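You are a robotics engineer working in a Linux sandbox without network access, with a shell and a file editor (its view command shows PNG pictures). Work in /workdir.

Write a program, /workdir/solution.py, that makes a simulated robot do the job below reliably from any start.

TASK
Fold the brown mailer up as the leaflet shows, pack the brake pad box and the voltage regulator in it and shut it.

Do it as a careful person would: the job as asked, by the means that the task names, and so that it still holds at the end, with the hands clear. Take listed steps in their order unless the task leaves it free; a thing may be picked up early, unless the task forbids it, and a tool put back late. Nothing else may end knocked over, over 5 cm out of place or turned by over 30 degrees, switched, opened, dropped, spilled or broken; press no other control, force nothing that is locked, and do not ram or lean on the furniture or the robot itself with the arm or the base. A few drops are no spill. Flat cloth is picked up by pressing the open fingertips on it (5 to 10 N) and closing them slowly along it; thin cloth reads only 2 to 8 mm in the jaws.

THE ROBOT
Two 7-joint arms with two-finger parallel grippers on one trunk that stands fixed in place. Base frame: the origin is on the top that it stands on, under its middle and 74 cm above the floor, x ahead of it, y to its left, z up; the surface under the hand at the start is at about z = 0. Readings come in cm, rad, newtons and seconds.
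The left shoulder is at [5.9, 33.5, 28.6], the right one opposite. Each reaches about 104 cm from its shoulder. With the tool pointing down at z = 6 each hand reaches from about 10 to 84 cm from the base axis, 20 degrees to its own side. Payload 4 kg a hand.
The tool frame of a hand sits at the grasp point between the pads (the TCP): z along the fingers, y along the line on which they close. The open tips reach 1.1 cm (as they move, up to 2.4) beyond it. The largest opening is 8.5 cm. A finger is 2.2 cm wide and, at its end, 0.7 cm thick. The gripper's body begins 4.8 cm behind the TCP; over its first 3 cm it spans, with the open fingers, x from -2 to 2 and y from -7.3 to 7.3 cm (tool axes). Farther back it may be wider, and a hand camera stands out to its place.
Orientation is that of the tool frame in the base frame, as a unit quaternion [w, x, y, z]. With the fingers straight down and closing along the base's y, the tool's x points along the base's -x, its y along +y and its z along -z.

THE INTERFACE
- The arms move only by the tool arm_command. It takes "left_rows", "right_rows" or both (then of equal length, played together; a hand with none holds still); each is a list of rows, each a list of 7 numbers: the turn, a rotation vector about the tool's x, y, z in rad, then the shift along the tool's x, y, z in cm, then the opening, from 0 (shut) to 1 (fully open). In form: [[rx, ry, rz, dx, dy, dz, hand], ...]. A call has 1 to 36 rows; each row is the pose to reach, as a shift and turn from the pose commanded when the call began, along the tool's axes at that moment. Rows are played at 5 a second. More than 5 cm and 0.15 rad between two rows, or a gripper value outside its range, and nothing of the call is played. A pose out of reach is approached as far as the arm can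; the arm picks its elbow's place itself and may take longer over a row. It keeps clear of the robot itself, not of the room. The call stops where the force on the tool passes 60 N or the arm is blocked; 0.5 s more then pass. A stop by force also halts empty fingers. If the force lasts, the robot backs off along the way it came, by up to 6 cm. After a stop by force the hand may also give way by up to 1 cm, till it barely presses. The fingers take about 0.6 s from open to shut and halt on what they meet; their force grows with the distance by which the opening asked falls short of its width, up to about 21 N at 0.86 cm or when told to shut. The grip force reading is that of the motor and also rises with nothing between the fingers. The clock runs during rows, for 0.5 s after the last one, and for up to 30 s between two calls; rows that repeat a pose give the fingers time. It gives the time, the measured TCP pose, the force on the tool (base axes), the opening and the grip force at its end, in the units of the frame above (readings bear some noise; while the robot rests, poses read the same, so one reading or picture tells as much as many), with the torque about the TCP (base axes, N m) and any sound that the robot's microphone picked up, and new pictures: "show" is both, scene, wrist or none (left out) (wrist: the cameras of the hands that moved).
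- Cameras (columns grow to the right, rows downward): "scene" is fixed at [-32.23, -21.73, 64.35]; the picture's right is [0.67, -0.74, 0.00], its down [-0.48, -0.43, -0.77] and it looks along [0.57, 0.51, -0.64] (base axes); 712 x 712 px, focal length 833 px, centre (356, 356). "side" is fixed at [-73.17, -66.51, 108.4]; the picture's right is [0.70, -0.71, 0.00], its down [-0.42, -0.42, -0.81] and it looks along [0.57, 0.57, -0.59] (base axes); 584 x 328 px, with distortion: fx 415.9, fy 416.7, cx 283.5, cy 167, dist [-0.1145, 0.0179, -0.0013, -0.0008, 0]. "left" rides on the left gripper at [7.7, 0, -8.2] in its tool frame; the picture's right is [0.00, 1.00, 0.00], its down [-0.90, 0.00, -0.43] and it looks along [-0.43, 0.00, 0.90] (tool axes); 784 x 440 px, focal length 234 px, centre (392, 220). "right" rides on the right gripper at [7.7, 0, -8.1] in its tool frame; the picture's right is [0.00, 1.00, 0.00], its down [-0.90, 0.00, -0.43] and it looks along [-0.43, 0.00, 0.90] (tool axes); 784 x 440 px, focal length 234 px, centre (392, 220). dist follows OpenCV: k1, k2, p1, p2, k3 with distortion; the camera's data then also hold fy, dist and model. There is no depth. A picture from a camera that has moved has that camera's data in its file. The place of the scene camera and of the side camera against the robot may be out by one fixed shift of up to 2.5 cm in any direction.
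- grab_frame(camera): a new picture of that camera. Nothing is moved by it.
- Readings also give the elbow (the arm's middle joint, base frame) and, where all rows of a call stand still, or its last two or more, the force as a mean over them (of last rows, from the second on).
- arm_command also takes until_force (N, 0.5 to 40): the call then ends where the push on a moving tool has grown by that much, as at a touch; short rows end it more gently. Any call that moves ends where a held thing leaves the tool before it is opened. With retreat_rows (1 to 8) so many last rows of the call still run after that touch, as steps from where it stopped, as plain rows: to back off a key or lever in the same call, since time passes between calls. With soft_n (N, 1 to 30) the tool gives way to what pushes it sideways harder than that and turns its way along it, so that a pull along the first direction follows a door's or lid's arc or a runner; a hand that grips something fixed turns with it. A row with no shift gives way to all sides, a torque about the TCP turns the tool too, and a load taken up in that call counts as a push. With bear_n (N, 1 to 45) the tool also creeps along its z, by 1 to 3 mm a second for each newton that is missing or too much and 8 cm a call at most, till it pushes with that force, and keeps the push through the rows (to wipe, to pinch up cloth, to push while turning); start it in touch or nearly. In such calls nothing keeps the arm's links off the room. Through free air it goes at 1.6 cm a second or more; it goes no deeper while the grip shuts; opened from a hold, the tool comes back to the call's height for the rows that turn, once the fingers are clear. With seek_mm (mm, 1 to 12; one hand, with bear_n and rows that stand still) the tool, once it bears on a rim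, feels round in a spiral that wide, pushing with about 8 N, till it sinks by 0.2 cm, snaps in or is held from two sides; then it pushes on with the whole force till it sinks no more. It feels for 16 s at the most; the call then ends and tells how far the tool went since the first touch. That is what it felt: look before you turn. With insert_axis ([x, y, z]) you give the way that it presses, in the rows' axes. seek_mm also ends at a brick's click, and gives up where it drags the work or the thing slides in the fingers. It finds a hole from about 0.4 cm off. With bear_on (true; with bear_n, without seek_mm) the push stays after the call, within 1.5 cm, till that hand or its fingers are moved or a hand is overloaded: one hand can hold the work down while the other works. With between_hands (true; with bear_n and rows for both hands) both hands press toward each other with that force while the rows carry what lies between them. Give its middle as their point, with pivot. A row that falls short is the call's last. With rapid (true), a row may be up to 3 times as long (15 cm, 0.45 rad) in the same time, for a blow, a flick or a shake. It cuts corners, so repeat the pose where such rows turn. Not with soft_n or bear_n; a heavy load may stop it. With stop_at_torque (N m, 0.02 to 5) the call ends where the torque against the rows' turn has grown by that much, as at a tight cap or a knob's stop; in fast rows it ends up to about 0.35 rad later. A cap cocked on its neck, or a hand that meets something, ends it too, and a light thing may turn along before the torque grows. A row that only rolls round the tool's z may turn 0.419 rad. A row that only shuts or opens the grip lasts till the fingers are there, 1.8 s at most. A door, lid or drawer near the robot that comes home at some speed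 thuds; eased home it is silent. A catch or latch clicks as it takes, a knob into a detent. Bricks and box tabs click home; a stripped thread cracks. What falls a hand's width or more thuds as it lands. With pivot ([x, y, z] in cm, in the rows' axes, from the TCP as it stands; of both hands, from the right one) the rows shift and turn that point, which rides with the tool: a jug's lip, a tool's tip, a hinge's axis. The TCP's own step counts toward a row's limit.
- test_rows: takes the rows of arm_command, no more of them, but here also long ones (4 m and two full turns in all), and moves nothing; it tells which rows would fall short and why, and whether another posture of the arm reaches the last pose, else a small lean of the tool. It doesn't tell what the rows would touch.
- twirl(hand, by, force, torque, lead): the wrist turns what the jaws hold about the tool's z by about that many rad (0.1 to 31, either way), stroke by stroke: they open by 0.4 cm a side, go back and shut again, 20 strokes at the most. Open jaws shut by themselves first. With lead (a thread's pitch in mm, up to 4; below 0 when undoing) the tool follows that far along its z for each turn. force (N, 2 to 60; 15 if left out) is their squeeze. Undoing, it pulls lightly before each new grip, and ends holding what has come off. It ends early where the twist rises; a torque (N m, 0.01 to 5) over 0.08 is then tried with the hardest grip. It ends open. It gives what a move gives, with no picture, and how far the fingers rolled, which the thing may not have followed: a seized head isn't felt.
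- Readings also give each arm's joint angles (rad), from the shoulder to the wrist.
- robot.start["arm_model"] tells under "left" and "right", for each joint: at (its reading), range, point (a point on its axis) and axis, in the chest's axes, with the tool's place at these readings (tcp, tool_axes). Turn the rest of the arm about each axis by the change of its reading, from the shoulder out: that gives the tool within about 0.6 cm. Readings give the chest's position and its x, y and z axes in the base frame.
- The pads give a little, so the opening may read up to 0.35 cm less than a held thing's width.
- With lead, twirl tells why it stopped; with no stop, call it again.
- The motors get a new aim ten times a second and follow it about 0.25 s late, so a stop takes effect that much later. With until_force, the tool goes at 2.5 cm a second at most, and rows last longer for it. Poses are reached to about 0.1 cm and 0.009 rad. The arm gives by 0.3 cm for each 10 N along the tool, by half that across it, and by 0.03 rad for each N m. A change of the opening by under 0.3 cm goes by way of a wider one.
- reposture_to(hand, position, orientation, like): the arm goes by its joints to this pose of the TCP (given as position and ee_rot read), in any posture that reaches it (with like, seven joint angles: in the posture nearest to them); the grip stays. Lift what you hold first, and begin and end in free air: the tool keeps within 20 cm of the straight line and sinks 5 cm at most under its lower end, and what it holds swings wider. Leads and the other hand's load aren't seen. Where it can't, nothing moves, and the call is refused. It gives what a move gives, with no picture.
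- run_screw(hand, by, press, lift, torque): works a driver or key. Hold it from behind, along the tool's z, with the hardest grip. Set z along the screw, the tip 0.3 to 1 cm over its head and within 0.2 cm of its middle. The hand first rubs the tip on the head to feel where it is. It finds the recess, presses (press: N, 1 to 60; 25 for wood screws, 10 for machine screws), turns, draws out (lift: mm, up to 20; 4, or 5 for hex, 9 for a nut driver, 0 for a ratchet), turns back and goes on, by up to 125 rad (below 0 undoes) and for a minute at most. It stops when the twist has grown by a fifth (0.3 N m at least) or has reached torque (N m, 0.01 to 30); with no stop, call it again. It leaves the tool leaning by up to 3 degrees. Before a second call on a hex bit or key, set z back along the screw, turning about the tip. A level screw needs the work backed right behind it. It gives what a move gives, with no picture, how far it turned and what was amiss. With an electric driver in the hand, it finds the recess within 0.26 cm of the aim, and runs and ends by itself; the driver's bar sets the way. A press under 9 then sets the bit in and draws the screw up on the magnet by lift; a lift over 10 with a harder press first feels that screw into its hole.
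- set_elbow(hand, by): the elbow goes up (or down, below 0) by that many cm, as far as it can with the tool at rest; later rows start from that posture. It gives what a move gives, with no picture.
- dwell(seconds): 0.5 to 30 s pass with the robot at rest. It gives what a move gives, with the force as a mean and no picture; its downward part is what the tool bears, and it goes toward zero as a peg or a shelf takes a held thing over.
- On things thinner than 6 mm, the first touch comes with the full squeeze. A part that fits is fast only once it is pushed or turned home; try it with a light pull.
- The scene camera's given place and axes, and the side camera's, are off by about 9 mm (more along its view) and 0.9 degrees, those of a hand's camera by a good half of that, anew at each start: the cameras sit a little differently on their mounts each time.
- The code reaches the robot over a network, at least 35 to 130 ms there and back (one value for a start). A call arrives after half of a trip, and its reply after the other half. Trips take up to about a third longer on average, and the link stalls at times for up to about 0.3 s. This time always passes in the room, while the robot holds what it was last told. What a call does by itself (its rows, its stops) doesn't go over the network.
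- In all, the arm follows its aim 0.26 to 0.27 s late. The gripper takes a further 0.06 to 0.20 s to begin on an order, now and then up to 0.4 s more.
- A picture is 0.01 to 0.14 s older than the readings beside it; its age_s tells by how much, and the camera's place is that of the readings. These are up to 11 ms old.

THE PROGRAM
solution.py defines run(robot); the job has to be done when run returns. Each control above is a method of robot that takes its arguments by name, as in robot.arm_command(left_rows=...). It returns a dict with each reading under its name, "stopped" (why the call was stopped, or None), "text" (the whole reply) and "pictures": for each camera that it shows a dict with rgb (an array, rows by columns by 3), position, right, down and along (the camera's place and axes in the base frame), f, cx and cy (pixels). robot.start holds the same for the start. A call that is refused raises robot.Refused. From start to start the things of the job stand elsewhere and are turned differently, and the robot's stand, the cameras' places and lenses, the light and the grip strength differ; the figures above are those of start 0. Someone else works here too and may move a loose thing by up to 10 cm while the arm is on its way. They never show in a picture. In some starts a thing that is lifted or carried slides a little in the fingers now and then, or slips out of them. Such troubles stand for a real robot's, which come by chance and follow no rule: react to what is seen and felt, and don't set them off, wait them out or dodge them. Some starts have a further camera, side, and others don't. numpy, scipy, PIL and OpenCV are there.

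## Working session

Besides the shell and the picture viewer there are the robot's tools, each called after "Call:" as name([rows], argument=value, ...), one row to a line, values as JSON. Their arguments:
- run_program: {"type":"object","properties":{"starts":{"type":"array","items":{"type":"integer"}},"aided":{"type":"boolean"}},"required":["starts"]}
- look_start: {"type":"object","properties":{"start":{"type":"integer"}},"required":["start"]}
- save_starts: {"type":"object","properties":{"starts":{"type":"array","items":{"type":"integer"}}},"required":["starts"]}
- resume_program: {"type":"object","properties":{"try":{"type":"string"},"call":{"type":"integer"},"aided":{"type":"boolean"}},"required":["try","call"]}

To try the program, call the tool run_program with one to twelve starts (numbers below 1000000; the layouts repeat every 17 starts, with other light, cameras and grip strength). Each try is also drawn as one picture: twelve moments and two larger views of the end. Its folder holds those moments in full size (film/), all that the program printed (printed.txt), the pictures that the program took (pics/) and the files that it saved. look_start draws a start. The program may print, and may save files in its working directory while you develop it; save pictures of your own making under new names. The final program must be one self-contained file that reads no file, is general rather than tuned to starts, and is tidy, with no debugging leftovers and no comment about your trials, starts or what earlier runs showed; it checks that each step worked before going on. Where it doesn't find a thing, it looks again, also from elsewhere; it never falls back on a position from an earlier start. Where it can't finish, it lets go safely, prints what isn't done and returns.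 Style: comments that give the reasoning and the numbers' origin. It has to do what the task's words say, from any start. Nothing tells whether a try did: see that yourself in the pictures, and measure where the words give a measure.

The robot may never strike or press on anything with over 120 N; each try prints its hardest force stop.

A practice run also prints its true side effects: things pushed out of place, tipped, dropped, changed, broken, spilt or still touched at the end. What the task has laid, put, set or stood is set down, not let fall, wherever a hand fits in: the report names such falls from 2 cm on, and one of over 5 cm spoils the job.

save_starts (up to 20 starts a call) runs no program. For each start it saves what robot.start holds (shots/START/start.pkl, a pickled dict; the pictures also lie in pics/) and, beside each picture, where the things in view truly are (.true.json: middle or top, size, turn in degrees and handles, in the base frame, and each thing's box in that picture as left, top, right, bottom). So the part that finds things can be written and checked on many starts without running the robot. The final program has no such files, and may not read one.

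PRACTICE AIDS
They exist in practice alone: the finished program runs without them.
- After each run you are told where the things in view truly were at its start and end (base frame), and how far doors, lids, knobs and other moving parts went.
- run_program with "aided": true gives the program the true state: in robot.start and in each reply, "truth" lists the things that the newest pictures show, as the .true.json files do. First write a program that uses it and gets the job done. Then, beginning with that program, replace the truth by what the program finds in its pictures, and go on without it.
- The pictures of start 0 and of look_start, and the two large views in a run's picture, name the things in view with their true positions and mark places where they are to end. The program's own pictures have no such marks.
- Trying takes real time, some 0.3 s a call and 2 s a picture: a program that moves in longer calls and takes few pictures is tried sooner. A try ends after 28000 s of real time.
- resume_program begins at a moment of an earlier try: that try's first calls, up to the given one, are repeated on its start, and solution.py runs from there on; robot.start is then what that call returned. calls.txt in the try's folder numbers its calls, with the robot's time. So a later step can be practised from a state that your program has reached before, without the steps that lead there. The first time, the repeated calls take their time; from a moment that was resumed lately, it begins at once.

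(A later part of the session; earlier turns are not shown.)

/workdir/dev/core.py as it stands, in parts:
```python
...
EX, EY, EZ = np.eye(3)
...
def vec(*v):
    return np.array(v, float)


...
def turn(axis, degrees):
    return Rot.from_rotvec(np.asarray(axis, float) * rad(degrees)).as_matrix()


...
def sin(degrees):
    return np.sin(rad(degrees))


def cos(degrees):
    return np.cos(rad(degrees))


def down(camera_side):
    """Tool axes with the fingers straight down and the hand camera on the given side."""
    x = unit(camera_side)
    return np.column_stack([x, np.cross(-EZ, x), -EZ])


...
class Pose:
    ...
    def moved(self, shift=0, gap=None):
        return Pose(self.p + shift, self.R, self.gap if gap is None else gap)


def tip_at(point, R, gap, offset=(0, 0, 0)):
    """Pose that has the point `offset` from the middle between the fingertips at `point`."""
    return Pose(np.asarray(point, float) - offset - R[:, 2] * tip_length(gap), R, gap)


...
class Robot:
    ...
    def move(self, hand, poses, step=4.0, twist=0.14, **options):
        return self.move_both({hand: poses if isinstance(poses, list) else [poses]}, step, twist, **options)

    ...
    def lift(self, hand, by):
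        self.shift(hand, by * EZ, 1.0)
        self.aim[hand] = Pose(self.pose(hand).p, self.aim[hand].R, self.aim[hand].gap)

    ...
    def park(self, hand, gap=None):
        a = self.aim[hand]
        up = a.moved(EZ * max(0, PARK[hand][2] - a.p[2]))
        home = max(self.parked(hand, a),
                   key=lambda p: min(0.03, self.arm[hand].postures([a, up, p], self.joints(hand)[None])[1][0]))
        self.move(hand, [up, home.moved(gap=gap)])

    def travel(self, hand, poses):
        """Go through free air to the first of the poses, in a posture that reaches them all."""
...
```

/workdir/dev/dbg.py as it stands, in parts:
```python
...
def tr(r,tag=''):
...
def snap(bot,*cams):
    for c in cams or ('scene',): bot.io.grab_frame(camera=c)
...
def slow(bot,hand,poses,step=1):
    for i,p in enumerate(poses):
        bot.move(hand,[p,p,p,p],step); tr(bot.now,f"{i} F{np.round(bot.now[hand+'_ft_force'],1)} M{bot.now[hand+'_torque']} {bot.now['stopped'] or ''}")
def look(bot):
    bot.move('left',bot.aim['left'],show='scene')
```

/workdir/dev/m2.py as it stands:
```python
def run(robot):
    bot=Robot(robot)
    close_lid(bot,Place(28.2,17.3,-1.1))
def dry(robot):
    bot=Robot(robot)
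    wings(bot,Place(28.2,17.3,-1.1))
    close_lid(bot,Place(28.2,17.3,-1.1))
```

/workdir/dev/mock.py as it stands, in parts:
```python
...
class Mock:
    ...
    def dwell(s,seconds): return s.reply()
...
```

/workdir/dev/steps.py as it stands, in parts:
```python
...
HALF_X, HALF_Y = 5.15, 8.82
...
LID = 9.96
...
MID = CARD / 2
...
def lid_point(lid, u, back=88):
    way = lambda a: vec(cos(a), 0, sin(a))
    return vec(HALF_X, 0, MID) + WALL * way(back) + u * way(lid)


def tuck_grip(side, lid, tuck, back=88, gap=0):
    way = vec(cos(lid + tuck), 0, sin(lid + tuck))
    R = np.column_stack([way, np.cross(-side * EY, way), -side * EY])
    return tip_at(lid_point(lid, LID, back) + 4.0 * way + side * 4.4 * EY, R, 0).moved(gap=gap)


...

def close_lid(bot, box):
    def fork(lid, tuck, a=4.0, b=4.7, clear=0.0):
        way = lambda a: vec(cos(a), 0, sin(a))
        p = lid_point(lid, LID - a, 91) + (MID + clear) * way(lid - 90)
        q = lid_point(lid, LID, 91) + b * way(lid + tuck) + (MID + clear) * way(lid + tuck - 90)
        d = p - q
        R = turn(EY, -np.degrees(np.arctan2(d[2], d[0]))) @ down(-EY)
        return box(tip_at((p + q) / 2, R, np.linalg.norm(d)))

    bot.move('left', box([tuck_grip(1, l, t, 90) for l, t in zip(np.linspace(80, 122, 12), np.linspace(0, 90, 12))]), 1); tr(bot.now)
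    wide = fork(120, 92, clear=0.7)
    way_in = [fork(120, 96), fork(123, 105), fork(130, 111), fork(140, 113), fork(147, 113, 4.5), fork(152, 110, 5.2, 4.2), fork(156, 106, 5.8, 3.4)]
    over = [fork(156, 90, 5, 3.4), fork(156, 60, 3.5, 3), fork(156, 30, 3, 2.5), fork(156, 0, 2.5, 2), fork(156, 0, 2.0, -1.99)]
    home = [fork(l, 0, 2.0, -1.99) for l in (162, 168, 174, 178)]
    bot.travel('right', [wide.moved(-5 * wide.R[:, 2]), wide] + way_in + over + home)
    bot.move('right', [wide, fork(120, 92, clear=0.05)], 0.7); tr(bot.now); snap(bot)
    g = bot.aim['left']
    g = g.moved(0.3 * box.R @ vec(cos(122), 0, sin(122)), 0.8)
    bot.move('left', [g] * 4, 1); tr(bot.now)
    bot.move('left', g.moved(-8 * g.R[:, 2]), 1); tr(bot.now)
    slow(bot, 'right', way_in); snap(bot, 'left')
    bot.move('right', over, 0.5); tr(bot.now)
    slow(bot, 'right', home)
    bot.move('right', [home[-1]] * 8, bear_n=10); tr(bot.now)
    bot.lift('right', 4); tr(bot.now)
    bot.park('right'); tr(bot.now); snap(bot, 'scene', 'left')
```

View /tmp/v.png

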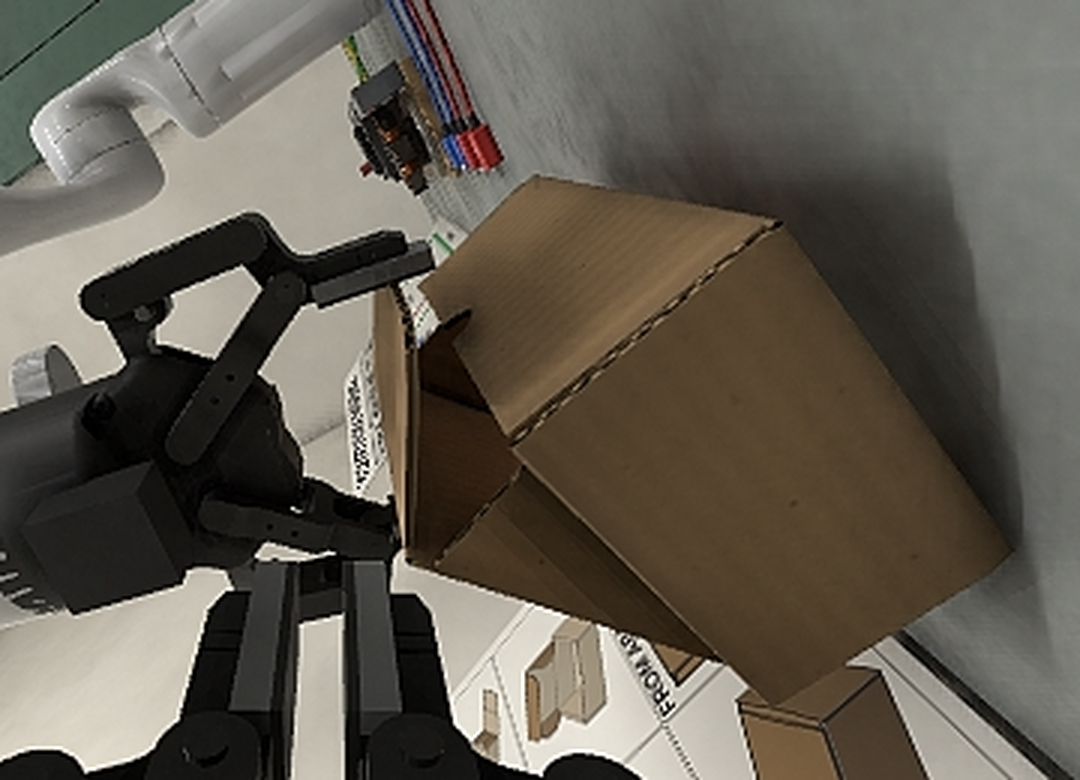

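```bash
cd /workdir/dev; python3 - <<'EOF'
s=open('steps.py').read()
i=s.index("def close_lid")
s=s[:i]+'''def close_lid(bot, box):
    def fork(lid, a, angle, gap, clear=0.0):
        """The rear fingertip on the lid, `a` from the tuck's crease; the front one `angle` below the lid's plane."""
        way = lambda a: vec(cos(a), 0, sin(a))
        rear = lid_point(lid, LID - a, 91) + (MID + clear) * way(lid - 90)
        return box(tip_at(rear + gap / 2 * way(lid + angle), turn(EY, 180 - lid - angle) @ down(-EY), gap))

    bot.move('left', box([tuck_grip(1, l, t, 90) for l, t in zip(np.linspace(80, 122, 12), np.linspace(0, 90, 12))]), 1); tr(bot.now)
    wide = fork(122, 5.5, 37, 8.5, 0.9)
    bent = fork(124, 5.8, 45, 5.6)
    way_in = [fork(l, 5.8, 45, 5.6) for l in (130, 140, 147, 151, 155)]
    over = [fork(156, 5.8, 38, 5.9), fork(156, 5.5, 28, 6.4), fork(156, 5, 10, 6.9), fork(156, 4.5, -10, 6.9), fork(156, 2.5, -10, 0)]
    home = [fork(l, 2.5, a, 0) for l, a in ((162, -5), (168, 0), (174, 0), (178, 2))]
    bot.travel('right', [wide.moved(-5 * wide.R[:, 2]), wide] + way_in + over + home)
    bot.move('right', wide, 0.7)
    bot.move('right', [fork(122, 5.5, 38, 7.1)] * 3, 1); tr(bot.now)
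    g = bot.aim['left']
    g = g.moved(0.3 * box.R @ vec(cos(122), 0, sin(122)), 0.8)
    bot.move('left', [g] * 4, 1); tr(bot.now)
    bot.move('left', g.moved(-8 * g.R[:, 2]), 1); tr(bot.now)
    slow(bot, 'right', [bent] + way_in); snap(bot, 'left')
    bot.move('right', over, 0.8); tr(bot.now)
    slow(bot, 'right', home)
    bot.move('right', [home[-1]] * 8, bear_n=10); tr(bot.now)
    bot.lift('right', 4); tr(bot.now)
    bot.park('right'); tr(bot.now); snap(bot, 'scene', 'left')
'''
open('steps.py','w').write(s)
EOF
./B m2.py; python3 mock.py 7
```

```text
43 park:208<close_lid:584<dry:591 | right IK 0.07 [ 1.3  0.2  0.7  1.9  3.  -1.1  0.6][ 33. -10.  24.]
calls 45 time 116
```

Call:
resume_program(try="035_start7", call=264, aided=true)

```text
start 7: the program ran to its end; ended at 830 s after 25 calls; force stops 0; side effects: none; picture: runs/038_start7/film.png
truly, at the start (base frame, cm): brown mailer middle [9.0, 14.6, 0.2], turned -91.0 degrees; brake pad box middle [27.0, -3.2, 0.9], turned -22.0 degrees; brown mailer inside top [9.4, 14.6, 0.3], turned -91.0 degrees; voltage regulator middle [26.6, 44.3, 0.9], turned 151.0 degrees; mailer leaflet middle [50.0, 21.8, 13.3], turned -89.0 degrees; brown mailer tuck flap middle [33.2, 14.2, 0.2], turned to -0.0 degrees (shut 90.0, open 0.0); brown mailer right lid wing middle [25.3, 4.3, 0.2], turned to 0.0 degrees (shut 90.0, open 0.0); brown mailer lid middle [25.5, 14.3, 0.2], turned to -0.0 degrees (shut 90.0, open 0.0); brown mailer left lid wing middle [25.6, 24.3, 0.2], turned to 0.0 degrees (shut 90.0, open 0.0); brown mailer back wall middle [17.3, 14.5, 0.2], turned to -0.0 degrees (shut 90.0, open 0.0); brown mailer right back ear middle [17.0, 3.7, 0.2], turned to 0.0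 degrees (shut 90.0, open 0.0); red plug middle [23.2, -11.4, 0.7], turned -90.0 degrees; brown mailer left back ear middle [17.4, 25.2, 0.2], turned to 0.0 degrees (shut 90.0, open 0.0); red plug middle [23.2, -16.6, 0.7], turned -90.0 degrees; blue plug middle [23.2, -19.9, 0.7], turned -90.0 degrees
truly, at the end (base frame, cm): brown mailer middle [24.9, 17.2, 0.2], turned -90.0 degrees; brake pad box middle [25.5, 13.6, 1.2], turned -1.0 degrees; brown mailer inside top [25.3, 17.2, 0.3], turned -90.0 degrees; voltage regulator middle [25.3, 20.9, 1.2], turned -179.0 degrees; brown mailer left wall top middle [24.9, 25.8, 6.5], turned to 89.0 degrees (shut 90.0, open 0.0); brown mailer left lid wing middle [24.6, 24.5, 7.8], turned to 101.0 degrees (shut 90.0, open 0.0); brown mailer left outer wall middle [24.9, 26.1, 3.3], turned to 89.6 degrees (shut 90.0, open 0.0); brown mailer left inner wall middle [24.9, 25.4, 3.4], turned to 90.4 degrees (shut 90.0, open 0.0); brown mailer lid middle [26.0, 17.2, 9.6], turned to 49.8 degrees (shut 90.0, open 0.0); brown mailer tuck flap middle [19.4, 17.3, 12.1], turned to 50.8 degrees (shut 90.0, open 0.0); brown mailer front wall middle [19.8, 17.3, 3.3], turned to 90.5 degrees (shut 90.0, open 0.0); brown mailer back wall middle [30.0, 17.2, 3.3], turned to 91.2 degrees (shut 90.0, open 0.0); brown mailer right lid wing middle [24.6, 9.7, 7.8], turned to 94.0 degrees (shut 90.0, open 0.0); brown mailer right wall top middle [24.9, 8.7, 6.5], turned to 89.1 degrees (shut 90.0, open 0.0); brown mailer right inner wall middle [24.9, 9.1, 3.4], turned to 90.2 degrees (shut 90.0, open 0.0); red plug middle [23.2, -11.4, 0.7], turned -90.0 degrees
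truly, parts that move: brown mailer tuck flap turns from 90 (shut) to 0 (open) degrees: -0 at the start, -0 to 107.3 on the way, 50.8 at the end; brown mailer right lid wing turns from 90 (shut) to 0 (open) degrees: 0 at the start, 0 to 94.2 on the way, 94 at the end; brown mailer lid turns from 90 (shut) to 0 (open) degrees: -0 at the start, -10.1 to 85.6 on the way, 49.8 at the end; brown mailer left lid wing turns from 90 (shut) to 0 (open) degrees: 0 at the start, 0 to 101.3 on the way, 101 at the end; brown mailer back wall turns from 90 (shut) to 0 (open) degrees: -0 at the start, -0 to 91.2 on the way, 91.2 at the end; brown mailer right back ear turns from 90 (shut) to 0 (open) degrees: 0 at the start, 0 to 0 on the way, 0 at the end; brown mailer left back ear turns from 90 (shut) to 0 (open) degrees: 0 at the start, 0 to 0 on the way, 0 at the end; brown mailer left wall top turns from 90 (shut) to 0 (open) degrees: 89.2 at the start, 89 to 89.2 on the way, 89 at the end
```

```bash
cd /workdir/dev; ./LS | sed -E 's/ [lr][FBOTI]e?=[0-9]+//g'; ./V p3 p2 p1
```

```text
038_start7
TR 788.9 ([28.0, 17.0, 0.2], -0.6, 0) F=88 B=91 L=30 T=91 lW=101 rW=94
travel right room 0.2 [ 0.6 0.4 0.1 1.7 2.8 -1.4 1. ] [ 1.4 0.8 0.4 1.5 2.8 -1. 0.6]
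TR 800.5 ([28.0, 17.0, 0.2], -1.1, 0) F=88 B=91 L=31 T=91 lW=101 rW=94
TR 801.9 ([28.5, 17.0, 0.2], -1.8, 0) F=88 B=91 L=33 T=83 lW=101 rW=94
TR 804.2 ([28.5, 17.0, 0.2], -1.8, 0) F=88 B=91 L=32 T=83 lW=101 rW=94
TR 0 F[ 0.5 -1.8 2. ] M[-0.05, 0.04, 0.01] stopped in row 4 (right hand): the held thing left the tool; the commanded pose is now the measured one 805.6 ([28.9, 16.9, 0.2], -1.5, 0) F=88 B=91 L=35 T=107 lW=101 rW=94
TR 1 F[-0.5 -0.3 2.8] M[0.02, 0.04, -0.02] 807.1 ([28.7, 17.0, 0.2], -1.3, 0) F=88 B=91 L=40 T=106 lW=101 rW=94
TR 2 F[-0.3 -1. 2.8] M[-0.03, -0.2, 0.02] stopped in row 3 (right hand): the held thing left the tool; the commanded pose is now the measured one 808.2 ([29.1, 17.1, 0.2], -1.1, 0) F=88 B=91 L=46 T=101 lW=101 rW=94
TR 3 F[-1.3 0.8 6.7] M[0.05, 0.06, -0.02] 809.9 ([29.1, 17.1, 0.2], -1.1, 0) F=88 B=91 L=56 T=101 lW=101 rW=94
TR 4 F[ 0.4 -1.7 11.8] M[-0.01, 0.02, -0.02] 811.4 ([29.1, 17.1, 0.2], -1.1, 0) F=90 B=91 L=56 T=102 lW=101 rW=94
TR 5 F[-0.4 -2. 15.8] M[0.0, 0.04, 0.02] 812.9 ([29.1, 17.1, 0.2], -1.1, 0) F=91 B=91 L=56 T=104 lW=101 rW=94
TR 816.5 ([25.5, 17.1, 0.2], -0.6, 0) F=90 B=91 L=53 T=59 lW=101 rW=94
TR 0 F[0.3 0.6 2.9] M[0.0, 0.06, 0.01] 818.2 ([25.3, 17.2, 0.2], -0.6, 0) F=90 B=91 L=60 T=59 lW=101 rW=94
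TR 1 F[0.1 0.1 3.2] M[0.02, 0.03, -0.03] 819.9 ([25.1, 17.2, 0.2], -0.7, 0) F=90 B=91 L=68 T=59 lW=101 rW=94
TR 2 F[-0.7 0.5 4. ] M[0.04, 0.02, -0.04] 821.3 ([24.9, 17.2, 0.2], -0.1, 0) F=90 B=91 L=78 T=59 lW=101 rW=94
TR 3 F[ 0.2 -0.3 3.7] M[-0.01, 0.03, 0.0] 822.8 ([24.9, 17.2, 0.2], -0.1, 0) F=90 B=91 L=85 T=58 lW=101 rW=94
TR 825.1 ([24.9, 17.2, 0.2], -0.1, 0) F=90 B=91 L=86 T=51 lW=101 rW=94
TR 826.5 ([24.9, 17.2, 0.2], -0.1, 0) F=90 B=91 L=50 T=51 lW=101 rW=94
TR 829.7 ([24.9, 17.2, 0.2], -0.1, 0) F=90 B=91 L=50 T=51 lW=101 rW=94
['038_start7/pics/340_left.png', '038_start7/pics/350_scene.png', '038_start7/pics/351_left.png']
```

View /tmp/v.png

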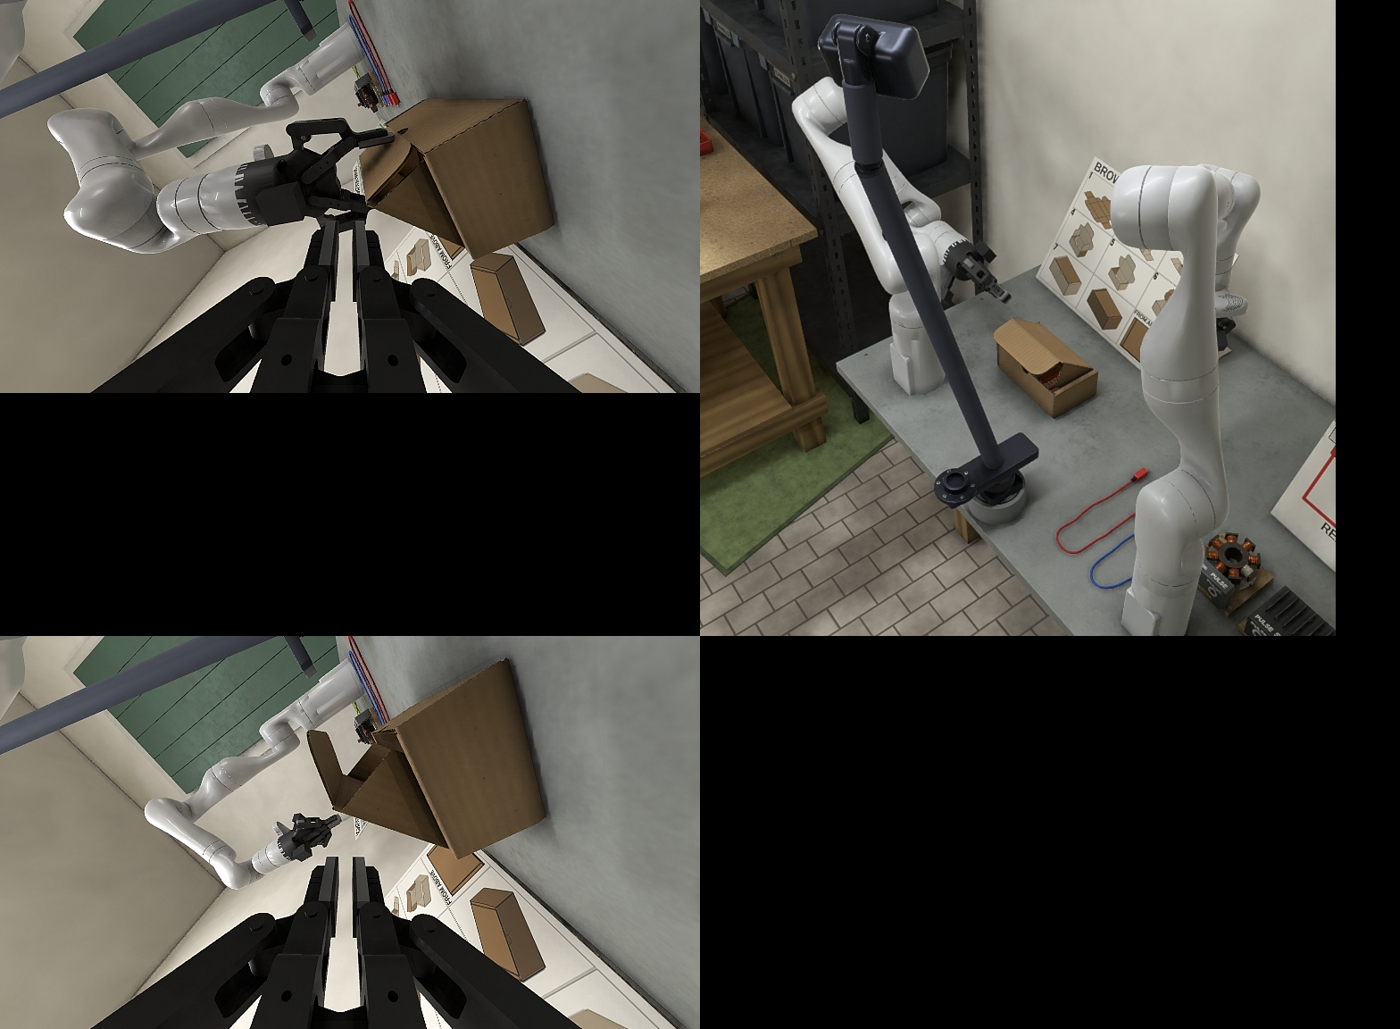

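```bash
cd /workdir/dev; python3 - <<'EOF'
s=open('steps.py').read()
s=s.replace("""    slow(bot, 'right', [bent] + way_in); snap(bot, 'left')
""","""    R = turn(EZ, -12) @ turn(EX, -50) @ down(-EX)
    prop = lambda x, y, z: box(tip_at([HALF_X + MID + 1.1 + x, y, z], R, 0))
    bot.move('left', [prop(1.8, 12, 7), prop(1.8, 0.5, 3)], 1.5)
    bot.move('left', prop(0, 0.5, 3), 0.3); tr(bot.now); snap(bot)
    slow(bot, 'right', [bent] + way_in); snap(bot, 'left')
""").replace("5.8, 45, 5.6","5.8, 43, 5.7")
open('steps.py','w').write(s)
EOF
./B m2.py; python3 mock.py 7
```

```text
29 close_lid:581<dry:595 | left leaflet -0.05 block[37. 19.  5.]
30 close_lid:582<dry:595 | left leaflet 0.21 block[37. 19.  5.]; hands 1.24 link/link
32 slow:262<close_lid:583<dry:595 | hands 1.28 link/link
33 slow:262<close_lid:583<dry:595 | hands 1.46 link/link
39 close_lid:584<dry:595 | hands 1.06 link/link
40 slow:262<close_lid:585<dry:595 | hands 1.35 link/link
46 park:208<close_lid:588<dry:595 | right IK 0.07 [ 1.3  0.2  0.7  1.9  3.  -1.1  0.6][ 33. -10.  24.]
calls 48 time 122
```

Call:
resume_program(try="035_start7", call=264, aided=true)

```text
start 7: the program ran to its end; ended at 837 s after 28 calls; force stops 0; side effects: none; picture: runs/039_start7/film.png
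truly, at the start (base frame, cm): brown mailer middle [9.0, 14.6, 0.2], turned -91.0 degrees; brake pad box middle [27.0, -3.2, 0.9], turned -22.0 degrees; brown mailer inside top [9.4, 14.6, 0.3], turned -91.0 degrees; voltage regulator middle [26.6, 44.3, 0.9], turned 151.0 degrees; mailer leaflet middle [50.0, 21.8, 13.3], turned -89.0 degrees; brown mailer tuck flap middle [33.2, 14.2, 0.2], turned to -0.0 degrees (shut 90.0, open 0.0); brown mailer right lid wing middle [25.3, 4.3, 0.2], turned to 0.0 degrees (shut 90.0, open 0.0); brown mailer lid middle [25.5, 14.3, 0.2], turned to -0.0 degrees (shut 90.0, open 0.0); brown mailer left lid wing middle [25.6, 24.3, 0.2], turned to 0.0 degrees (shut 90.0, open 0.0); brown mailer back wall middle [17.3, 14.5, 0.2], turned to -0.0 degrees (shut 90.0, open 0.0); brown mailer right back ear middle [17.0, 3.7, 0.2], turned to 0.0 degrees (shut 90.0, open 0.0); red plug middle [23.2, -11.4, 0.7], turned -90.0 degrees; brown mailer left back ear middle [17.4, 25.2, 0.2], turned to 0.0 degrees (shut 90.0, open 0.0); red plug middle [23.2, -16.6, 0.7], turned -90.0 degrees; blue plug middle [23.2, -19.9, 0.7], turned -90.0 degrees
truly, at the end (base frame, cm): brown mailer middle [25.1, 17.3, 0.2], turned -91.0 degrees; brake pad box middle [25.6, 13.8, 1.2], turned -1.0 degrees; brown mailer inside top [25.5, 17.3, 0.3], turned -91.0 degrees; voltage regulator middle [25.5, 20.9, 1.2], turned 180.0 degrees; brown mailer back wall middle [30.2, 17.3, 3.3], turned to 91.2 degrees (shut 90.0, open 0.0); brown mailer left back ear middle [28.1, 25.8, 3.1], turned to 89.5 degrees (shut 90.0, open 0.0); brown mailer lid middle [26.4, 17.3, 9.7], turned to 48.3 degrees (shut 90.0, open 0.0); brown mailer left inner wall middle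 [25.3, 25.5, 3.4], turned to 90.4 degrees (shut 90.0, open 0.0); brown mailer left lid wing middle [25.0, 24.6, 8.0], turned to 100.9 degrees (shut 90.0, open 0.0); brown mailer left wall top middle [25.3, 25.9, 6.5], turned to 88.9 degrees (shut 90.0, open 0.0); brown mailer left outer wall middle [25.3, 26.2, 3.3], turned to 89.6 degrees (shut 90.0, open 0.0); brown mailer right lid wing middle [24.8, 9.8, 7.9], turned to 93.9 degrees (shut 90.0, open 0.0); brown mailer right wall top middle [25.0, 8.8, 6.5], turned to 89.1 degrees (shut 90.0, open 0.0); brown mailer right outer wall middle [25.0, 8.5, 3.3], turned to 89.6 degrees (shut 90.0, open 0.0); brown mailer front wall middle [19.6, 17.4, 3.3], turned to 83.5 degrees (shut 90.0, open 0.0); mailer leaflet middle [51.7, 22.1, 13.3], turned -93.0 degrees
truly, parts that move: brown mailer tuck flap turns from 90 (shut) to 0 (open) degrees: -0 at the start, -0 to 113.8 on the way, 53.3 at the end; brown mailer right lid wing turns from 90 (shut) to 0 (open) degrees: 0 at the start, 0 to 94.2 on the way, 93.9 at the end; brown mailer lid turns from 90 (shut) to 0 (open) degrees: -0 at the start, -10.1 to 82.9 on the way, 48.3 at the end; brown mailer left lid wing turns from 90 (shut) to 0 (open) degrees: 0 at the start, 0 to 101.3 on the way, 100.9 at the end; brown mailer back wall turns from 90 (shut) to 0 (open) degrees: -0 at the start, -0 to 91.2 on the way, 91.2 at the end; brown mailer right back ear turns from 90 (shut) to 0 (open) degrees: 0 at the start, 0 to 0 on the way, 0 at the end; brown mailer left back ear turns from 90 (shut) to 0 (open) degrees: 0 at the start, 0 to 89.5 on the way, 89.5 at the end; brown mailer left wall top turns from 90 (shut) to 0 (open) degrees: 89.2 at the start, 88.9 to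 89.2 on the way, 88.9 at the end
```

```bash
cd /workdir/dev; ./LS | sed -E 's/ [lr][FBOTI]e?=[0-9]+//g'; ./V p4 p2 p3 p1
```

```text
039_start7
TR 788.9 ([28.0, 17.1, 0.2], -0.9, 0) F=88 B=91 L=30 T=91 lW=101 rW=94
travel right room 0.2 [ 0.6 0.4 0.1 1.7 2.8 -1.4 1. ] [ 1.4 0.8 0.4 1.5 2.8 -1. 0.6]
TR 800.5 ([28.1, 17.1, 0.2], -0.6, 0) F=88 B=91 L=30 T=91 lW=101 rW=94
TR 802.0 ([28.5, 17.0, 0.2], -2.0, 0) F=88 B=91 L=33 T=84 lW=101 rW=94
TR 804.2 ([28.6, 17.2, 0.2], -1.5, 0) F=88 B=91 L=32 T=83 lW=101 rW=94
TR 810.4 ([28.5, 17.2, 0.2], -1.3, 0) F=88 B=91 L=32 T=84 lW=101 rW=94
TR 0 F[-1.2 1.4 4. ] M[0.01, 0.09, -0.04] 812.0 ([28.4, 17.2, 0.2], -1.1, 0) F=88 B=91 L=32 T=111 lW=101 rW=94
TR 1 F[0.5 0.4 2.8] M[0.02, 0.07, -0.02] 813.5 ([28.3, 17.3, 0.2], -0.8, 0) F=88 B=91 L=35 T=113 lW=101 rW=94
TR 2 F[-0.5 0.2 2.5] M[0.03, -0.04, 0.01] 815.2 ([28.2, 17.3, 0.2], -1.1, 0) F=88 B=91 L=44 T=114 lW=101 rW=94
TR 3 F[-0.2 0.1 3.4] M[0.07, 0.02, 0.02] 816.7 ([28.2, 17.3, 0.2], -1.1, 0) F=88 B=91 L=52 T=114 lW=101 rW=94
TR 4 F[-0.8 1.9 2.6] M[0.04, -0.03, 0.01] 818.1 ([28.2, 17.3, 0.2], -1.1, 0) F=88 B=91 L=56 T=113 lW=101 rW=94
TR 5 F[0.8 1. 2.7] M[0.04, 0.01, 0.01] 819.6 ([28.2, 17.3, 0.2], -1.3, 0) F=88 B=91 L=60 T=113 lW=101 rW=94
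TR 823.3 ([25.6, 17.3, 0.2], -0.8, 0) F=83 B=91 L=53 T=66 lW=101 rW=94
TR 0 F[0.5 1.4 2. ] M[-0.01, 0.03, -0.02] 824.9 ([25.5, 17.3, 0.2], -0.7, 0) F=83 B=91 L=60 T=66 lW=101 rW=94
TR 1 F[0. 0.8 1.9] M[0.04, -0.02, -0.02] 826.6 ([25.3, 17.3, 0.2], -0.7, 0) F=84 B=91 L=68 T=66 lW=101 rW=94
TR 2 F[ 0.9 -0.2 2. ] M[0.01, 0.02, -0.04] 828.1 ([25.2, 17.3, 0.2], -0.9, 0) F=84 B=91 L=77 T=64 lW=101 rW=94
TR 3 F[ 0.5 -1.7 7.6] M[-0.02, 0.0, -0.02] 829.6 ([25.1, 17.3, 0.2], -0.9, 0) F=84 B=91 L=82 T=51 lW=101 rW=94
TR 831.9 ([25.1, 17.3, 0.2], -0.9, 0) F=84 B=91 L=83 T=45 lW=101 rW=94
TR 833.3 ([25.1, 17.3, 0.2], -0.9, 0) F=84 B=91 L=50 T=53 lW=101 rW=94
TR 836.4 ([25.1, 17.3, 0.2], -0.9, 0) F=84 B=91 L=48 lW=101 rW=94
['039_start7/pics/336_scene.png', '039_start7/pics/352_scene.png', '039_start7/pics/343_left.png', '039_start7/pics/353_left.png']
```

View /tmp/v.png

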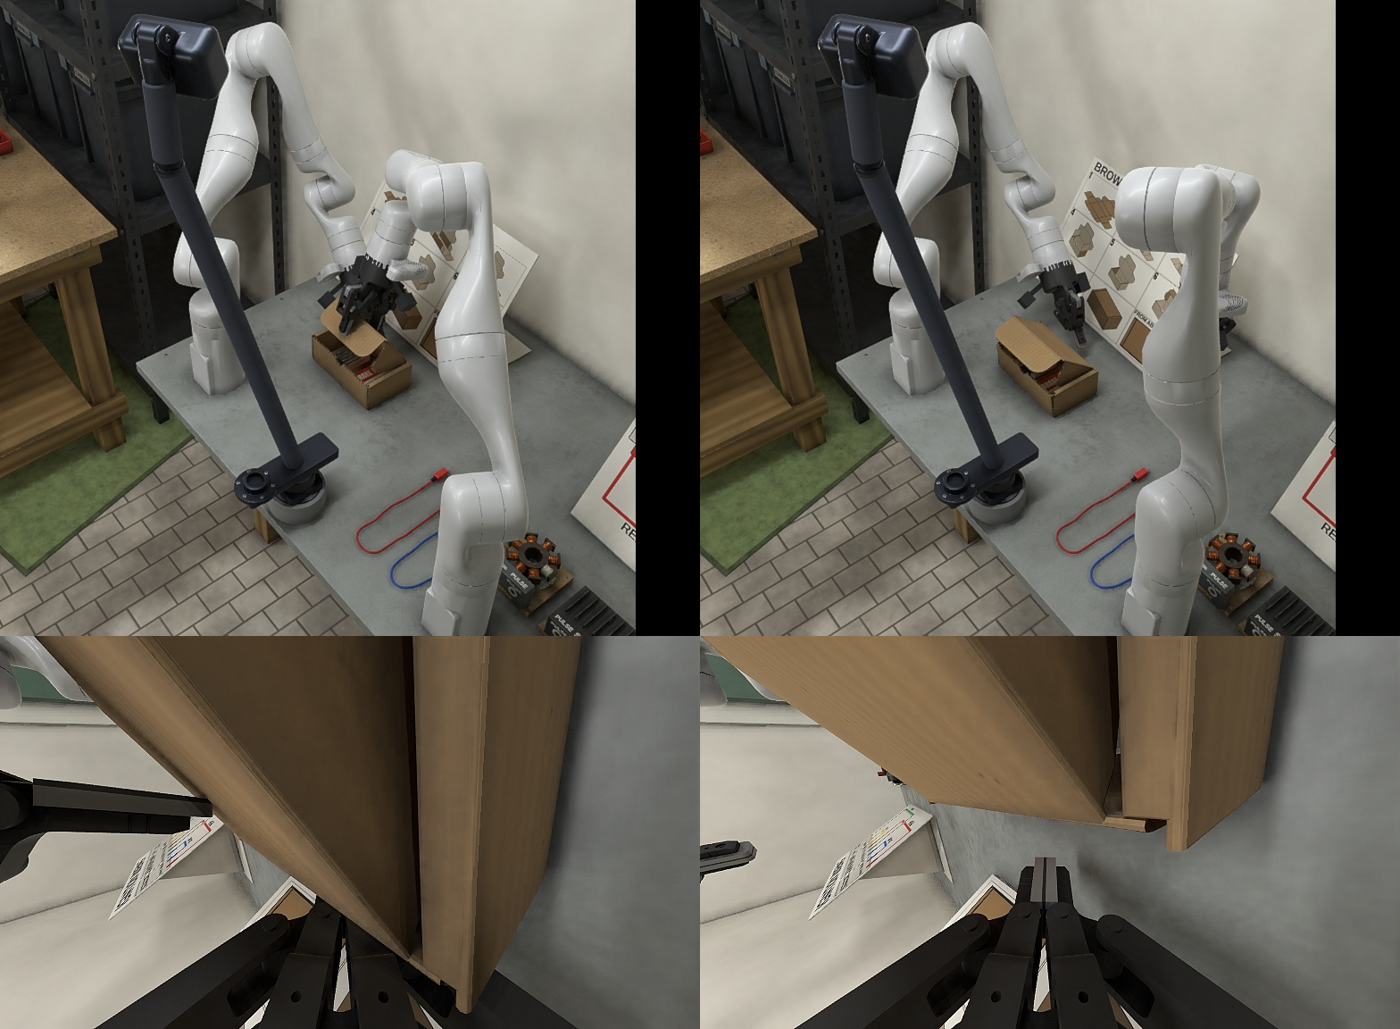

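```bash
cd /workdir/dev; python3 - <<'EOF'
s=open('steps.py').read()
i=s.index("    over = [fork(156"); j=s.index("    bot.travel('right', [wide.moved")
s=s[:i]+"""    over = [fork(159, 5.8, 36, 5.7), fork(163, 5.8, 25, 6.1), fork(167, 5.8, 14, 7), fork(172, 5.8, 5, 7.8), fork(179, 5.8, -4, 7.8)]
    home = [over[-1].moved(2.5 * EZ), fork(180, 1.8, 0, 0, 3), fork(180, 1.8, 0, 0, 3), fork(180, 1.8, 0, 0, 0.3)]
"""+s[j:]
s=s.replace("""    bot.move('right', over, 0.8); tr(bot.now)
""","""    slow(bot, 'right', over)
""").replace("bot.park('right'); tr(bot.now); snap(bot, 'scene', 'left')","bot.park('right'); bot.move('left', [prop(1.8, 0.5, 3), prop(1.8, 12, 7)], 1.5); bot.park('left'); tr(bot.now); bot.now=bot.io.dwell(seconds=20); look(bot); tr(bot.now)")
open('steps.py','w').write(s)
EOF
./B m2.py
```

```text
(no output)
```

Call:
resume_program(try="035_start7", call=264, aided=true)

```text
start 7: the program ran to its end; ended at 869 s after 34 calls; force stops 0; side effects: none; picture: runs/040_start7/film.png
truly, at the start (base frame, cm): brown mailer middle [9.0, 14.6, 0.2], turned -91.0 degrees; brake pad box middle [27.0, -3.2, 0.9], turned -22.0 degrees; brown mailer inside top [9.4, 14.6, 0.3], turned -91.0 degrees; voltage regulator middle [26.6, 44.3, 0.9], turned 151.0 degrees; mailer leaflet middle [50.0, 21.8, 13.3], turned -89.0 degrees; brown mailer tuck flap middle [33.2, 14.2, 0.2], turned to -0.0 degrees (shut 90.0, open 0.0); brown mailer right lid wing middle [25.3, 4.3, 0.2], turned to 0.0 degrees (shut 90.0, open 0.0); brown mailer lid middle [25.5, 14.3, 0.2], turned to -0.0 degrees (shut 90.0, open 0.0); brown mailer left lid wing middle [25.6, 24.3, 0.2], turned to 0.0 degrees (shut 90.0, open 0.0); brown mailer back wall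 middle [17.3, 14.5, 0.2], turned to -0.0 degrees (shut 90.0, open 0.0); brown mailer right back ear middle [17.0, 3.7, 0.2], turned to 0.0 degrees (shut 90.0, open 0.0); red plug middle [23.2, -11.4, 0.7], turned -90.0 degrees; brown mailer left back ear middle [17.4, 25.2, 0.2], turned to 0.0 degrees (shut 90.0, open 0.0); red plug middle [23.2, -16.6, 0.7], turned -90.0 degrees; blue plug middle [23.2, -19.9, 0.7], turned -90.0 degrees
truly, at the end (base frame, cm): brown mailer middle [28.0, 17.1, 0.2], turned -91.0 degrees; brake pad box middle [28.5, 13.5, 1.2], turned -2.0 degrees; brown mailer inside top [28.4, 17.1, 0.3], turned -91.0 degrees; voltage regulator middle [28.4, 20.6, 1.2], turned 179.0 degrees; red plug middle [23.2, -11.4, 0.7], turned -90.0 degrees; brown mailer right wall top middle [27.9, 8.6, 6.5], turned to 89.2 degrees (shut 90.0, open 0.0); red plug middle [23.2, -16.6, 0.7], turned -90.0 degrees; blue plug middle [23.2, -19.9, 0.7], turned -90.0 degrees; brown mailer right outer wall middle [27.9, 8.2, 3.3], turned to 89.6 degrees (shut 90.0, open 0.0); brown mailer right lid wing middle [28.0, 9.5, 3.9], turned to 94.0 degrees (shut 90.0, open 0.0); brown mailer left wall top middle [28.1, 25.6, 6.5], turned to 89.0 degrees (shut 90.0, open 0.0); blue plug middle [23.2, -25.1, 0.7], turned -90.0 degrees; brown mailer left outer wall middle [28.1, 25.9, 3.3], turned to 89.6 degrees (shut 90.0, open 0.0); brown mailer left inner wall middle [28.1, 25.2, 3.4], turned to 90.3 degrees (shut 90.0, open 0.0); brown mailer left lid wing middle [28.3, 24.4, 4.0], turned to 100.5 degrees (shut 90.0, open 0.0); red lead middle [11.4, -14.0, 0.3]
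truly, parts that move: brown mailer tuck flap turns from 90 (shut) to 0 (open) degrees: -0 at the start, -0 to 112.9 on the way, 88.1 at the end; brown mailer right lid wing turns from 90 (shut) to 0 (open) degrees: 0 at the start, 0 to 94.2 on the way, 94 at the end; brown mailer lid turns from 90 (shut) to 0 (open) degrees: -0 at the start, -10.1 to 91.5 on the way, 91.4 at the end; brown mailer left lid wing turns from 90 (shut) to 0 (open) degrees: 0 at the start, 0 to 101.3 on the way, 100.5 at the end; brown mailer back wall turns from 90 (shut) to 0 (open) degrees: -0 at the start, -0 to 91.2 on the way, 91.2 at the end; brown mailer right back ear turns from 90 (shut) to 0 (open) degrees: 0 at the start, 0 to 0 on the way, 0 at the end; brown mailer left back ear turns from 90 (shut) to 0 (open) degrees: 0 at the start, 0 to 0 on the way, 0 at the end; brown mailer left wall top turns from 90 (shut) to 0 (open) degrees: 89.2 at the start, 89 to 89.2 on the way, 89 at the end
```

```bash
cd /workdir/dev; ./LS | sed -E 's/ [lr][FBOTI]e?=[0-9]+//g' | tail -22; ./V f11
```

```text
TR 802.1 ([28.5, 17.0, 0.2], -2.0, 0) F=88 B=91 L=33 T=83 lW=101 rW=94
TR 804.4 ([28.5, 17.1, 0.2], -1.8, 0) F=88 B=91 L=32 T=83 lW=101 rW=94
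TR 810.5 ([28.5, 17.1, 0.2], -1.5, 0) F=88 B=91 L=32 T=84 lW=101 rW=94
TR 0 F[-1.4 0.9 3.4] M[0.01, 0.1, 0.01] 812.1 ([28.3, 17.1, 0.2], -1.4, 0) F=88 B=91 L=33 T=111 lW=101 rW=94
TR 1 F[-0.3 -1.3 2.2] M[0.0, 0.05, -0.04] 813.6 ([28.3, 17.1, 0.2], -1.1, 0) F=88 B=91 L=36 T=112 lW=101 rW=94
TR 2 F[ 0.2 -0.3 2.4] M[-0.01, 0.04, -0.04] 815.3 ([28.3, 17.1, 0.2], -1.1, 0) F=88 B=91 L=45 T=113 lW=101 rW=94
TR 3 F[-0.2 -0.7 3.5] M[0.06, -0.06, -0.04] 816.8 ([28.2, 17.1, 0.2], -1.1, 0) F=88 B=91 L=53 T=112 lW=101 rW=94
TR 4 F[-0.2 2.7 3.4] M[0.01, 0.0, 0.0] 818.3 ([28.2, 17.1, 0.2], -1.1, 0) F=88 B=91 L=57 T=112 lW=101 rW=94
TR 5 F[0. 0.7 2. ] M[0.05, -0.03, -0.02] 819.7 ([28.3, 17.1, 0.2], -0.8, 0) F=88 B=91 L=61 T=112 lW=101 rW=94
TR 0 F[ 0.4 -0.3 4.2] M[-0.02, -0.18, 0.0] 821.4 ([28.3, 17.1, 0.2], -1.0, 0) F=88 B=91 L=62 T=110 lW=101 rW=94
TR 1 F[0.3 1.1 4.9] M[-0.03, -0.15, -0.02] 822.8 ([28.2, 17.1, 0.2], -1.0, 0) F=87 B=91 L=66 T=103 lW=101 rW=94
TR 2 F[0.2 0.8 0.9] M[0.03, -0.05, 0.01] 824.3 ([28.0, 17.1, 0.2], -0.8, 0) F=86 B=91 L=74 T=100 lW=101 rW=94
TR 3 F[ 0.5 -1. 4.3] M[0.01, -0.18, 0.01] 825.8 ([28.0, 17.1, 0.2], -0.8, 0) F=86 B=91 L=75 T=100 lW=101 rW=94
TR 4 F[ 0.3 -0.9 4.2] M[-0.04, -0.16, 0.0] 827.2 ([28.0, 17.1, 0.2], -0.8, 0) F=86 B=91 L=84 T=94 lW=101 rW=94
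TR 0 F[-0.2 0.4 -0.3] M[0.02, 0.0, 0.03] 829.1 ([28.0, 17.1, 0.2], -0.8, 0) F=86 B=91 L=84 T=94 lW=101 rW=94
TR 1 F[ 0.2 0.8 -0.7] M[-0.01, 0.01, 0.01] 831.2 ([28.0, 17.1, 0.2], -0.8, 0) F=86 B=91 L=84 T=94 lW=101 rW=94
TR 2 F[ 0.1 0.3 -0.2] M[0.03, 0.0, -0.02] 832.7 ([28.0, 17.1, 0.2], -0.8, 0) F=86 B=91 L=84 T=94 lW=101 rW=94
TR 3 F[-0.7 1. 0.9] M[0.03, 0.01, 0.03] 834.5 ([28.0, 17.1, 0.2], -0.8, 0) F=86 B=91 L=87 T=92 lW=101 rW=94
TR 836.8 ([28.0, 17.1, 0.2], -0.8, 0) F=86 B=91 L=92 T=88 lW=100 rW=94
TR 838.3 ([28.0, 17.1, 0.2], -0.8, 0) F=86 B=91 L=91 T=88 lW=100 rW=94
TR 847.0 ([28.0, 17.1, 0.2], -0.7, 0) lW=100 rW=94
TR 868.5 ([28.0, 17.1, 0.2], -0.7, 0) lW=100 rW=94
['040_start7/film/11_869s.png']
```

View /tmp/v.png

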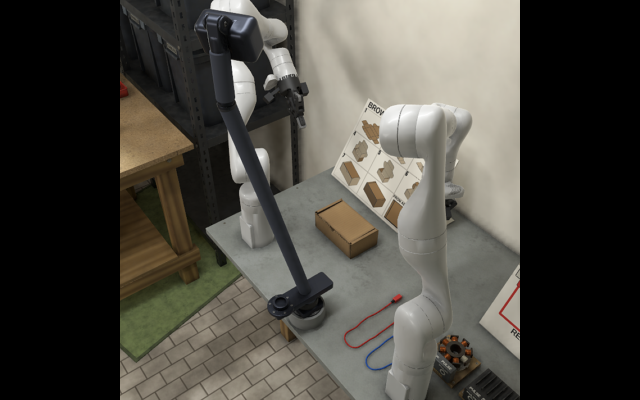

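```bash
cd /workdir/dev; cp steps.py steps_v1.py; python3 - <<'EOF'
from PIL import Image
import glob
c=Image.new('RGB',(6*260,3*260))
for n in range(17):
    f=glob.glob(f'/workdir/shots/{n}/pics/*scene.png')[0]
    c.paste(Image.open(f).convert('RGB').crop((100,120,692,712)).resize((260,260),Image.LANCZOS),(n%6*260,n//6*260))
c.save('/tmp/v.png')
EOF
ls /workdir/shots/0/pics; cat /workdir/shots/0/pics/*right.json; cat lay.py; python3 lay.py
```

```text
000_left.json
000_left.png
000_left.true.json
000_right.json
000_right.png
000_right.true.json
000_scene.json
000_scene.png
000_scene.true.json
000_side.json
000_side.png
000_side.true.json
{"position": [29.41, 6.07, 32.7], "right": [0.0004, 1.0, -0.0005], "down": [0.9031, -0.0003, 0.4295], "along": [0.4295, -0.0006, -0.9031], "f": 234.3, "cx": 392.0, "cy": 220.0, "age_s": 0.1}import json,glob,numpy as np
def things(n):
    T={}
    for f in glob.glob(f'/workdir/shots/{n}/pics/*.true.json'):
        d=json.load(open(f))
        for t in (d if isinstance(d,list) else d.get('things',d)): T[t['name']]=t
    return T
if __name__=='__main__':
  for n in range(17):
    T=things(n)
    l=T.get('mailer leaflet'); m=T['brown mailer']
    if not l: print(n,[(k,v.get('centre'),v.get('yaw')) for k,v in T.items() if not k.startswith('brown mailer ')]); continue
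    a=np.radians(l['yaw']+90); c=l['centre']
    foot=lambda y:float(c[0]-l['size'][1]/2/np.cos(a)-(y-c[1])*np.tan(a))
    p=np.radians(m['yaw']+90); mc=np.array(m['centre'][:2]); tip=mc+27.1*np.array([np.cos(p),np.sin(p)])
    print(n,'blank',m['centre'][:2],m['yaw']+90,'tip',tip.round(1),'room',round(foot(tip[1])-tip[0],1),'leaf',c[:2],l['yaw']+90,'foot',[round(foot(y),1) for y in (0,17,35)],'brake',T['brake pad box']['centre'][:2],T['brake pad box']['yaw'],'reg',T['voltage regulator']['centre'][:2],T['voltage regulator']['yaw'])
  print([(k,v.get('centre'),v.get('size')) for k,v in T.items() if not k.startswith('brown')])
0 blank [7.5, 16.0] 15.0 tip [33.7 23. ] room 6.4 leaf [49.9, 19.5] 2.0 foot [40.9, 40.3, 39.7] brake [31.9, 4.4] 8.0 reg [26.4, 46.7] -15.0
1 blank [14.2, 12.8] 11.0 tip [40.8 18. ] room 1.2 leaf [51.7, 19.7] 0.0 foot [42.1, 42.1, 42.1] brake [28.9, -4.5] -26.0 reg [32.1, 38.9] 150.0
2 [('brown mailer', [16.2, 53.8, 0.2], -85.0), ('brake pad box', [30.5, 28.6, 0.9], 98.0), ('voltage regulator', [29.0, 73.3, 0.9], 155.0), ('blue plug', [23.2, 10.1, 0.7], -90.0), ('wiring chart', [42.4, -22.0, 13.3], -90.0), ('red plug', [23.2, 18.6, 0.7], -90.0), ('blue lead', [11.5, 7.5, 0.3], None), ('red lead', [11.4, 16.0, 0.3], None)]
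3 blank [14.1, 16.5] -19.0 tip [39.7  7.7] room 4.1 leaf [53.5, 8.3] 3.0 foot [44.3, 43.4, 42.4] brake [20.5, -4.3] 72.0 reg [40.7, 39.0] 47.0
4 blank [9.7, 16.7] -2.0 tip [36.8 15.8] room 4.9 leaf [51.4, 15.0] 5.0 foot [43.0, 41.5, 40.0] brake [33.2, -3.6] -15.0 reg [19.3, 44.9] 132.0
5 blank [5.5, 18.0] 3.0 tip [32.6 19.4] room 8.7 leaf [51.0, 17.9] 4.0 foot [42.6, 41.4, 40.1] brake [22.5, -6.2] 5.0 reg [23.1, 37.2] -102.0
6 blank [12.8, 15.7] 5.0 tip [39.8 18.1] room 1.8 leaf [51.2, 18.5] 3.0 foot [42.5, 41.6, 40.7] brake [31.0, -2.2] -40.0 reg [18.7, 42.0] 27.0
7 blank [9.0, 14.6] -1.0 tip [36.1 14.1] room 4.4 leaf [50.0, 21.8] 1.0 foot [40.7, 40.4, 40.1] brake [27.0, -3.2] -22.0 reg [26.6, 44.3] 151.0
8 blank [9.8, 16.9] 26.0 tip [34.2 28.8] room 6.3 leaf [51.5, 20.9] 9.0 foot [45.0, 42.3, 39.5] brake [31.9, -1.0] 85.0 reg [30.6, 38.1] -52.0
9 blank [12.9, 14.8] 0.0 tip [40.  14.8] room 0.8 leaf [50.4, 16.1] 3.0 foot [41.6, 40.7, 39.7] brake [31.0, -4.5] -25.0 reg [25.4, 40.0] -47.0
10 blank [11.7, 16.3] 17.0 tip [37.6 24.2] room 1.3 leaf [49.5, 18.0] 8.0 foot [42.3, 39.9, 37.4] brake [29.8, -2.8] 85.0 reg [25.0, 42.4] 49.0
11 blank [14.3, 16.2] 25.0 tip [38.9 27.7] room 2.1 leaf [51.4, 20.3] 6.0 foot [43.8, 42.0, 40.2] brake [34.1, -12.3] 97.0 reg [26.4, 38.2] 170.0
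12 blank [11.5, 16.7] -23.0 tip [36.4  6.1] room 3.9 leaf [49.6, 12.8] 4.0 foot [40.8, 39.6, 38.4] brake [28.8, -4.2] 29.0 reg [33.8, 36.3] 81.0
13 blank [8.6, 17.5] 10.0 tip [35.3 22.2] room 8.4 leaf [52.9, 17.0] -5.0 foot [41.7, 43.2, 44.8] brake [34.3, -3.4] -90.0 reg [26.8, 35.6] -18.0
14 blank [5.5, 15.7] -8.0 tip [32.3 11.9] room 8.3 leaf [49.8, 18.6] 4.0 foot [41.4, 40.2, 39.0] brake [30.2, 0.1] 14.0 reg [20.7, 41.3] 147.0
15 blank [10.2, 15.8] 8.0 tip [37.  19.6] room 2.0 leaf [48.5, 14.5] -2.0 foot [38.3, 38.9, 39.6] brake [23.7, -4.9] -17.0 reg [20.6, 40.4] -83.0
16 blank [8.2, 15.8] 14.0 tip [34.5 22.4] room 4.3 leaf [48.5, 21.8] 3.0 foot [40.0, 39.1, 38.1] brake [27.3, -1.5] 12.0 reg [22.3, 37.2] -36.0
[('brake pad box', [27.3, -1.5, 0.9], [8.5, 4.8, 1.8]), ('voltage regulator', [22.3, 37.2, 0.9], [6.8, 4.4, 1.8]), ('mailer leaflet', [48.5, 21.8, 13.3], [42.0, 19.3, 26.5]), ('red plug', [23.2, -16.6, 0.7], [1.3, 1.3, 4.6]), ('blue plug', [23.2, -25.1, 0.7], [1.3, 1.3, 4.6])]
```

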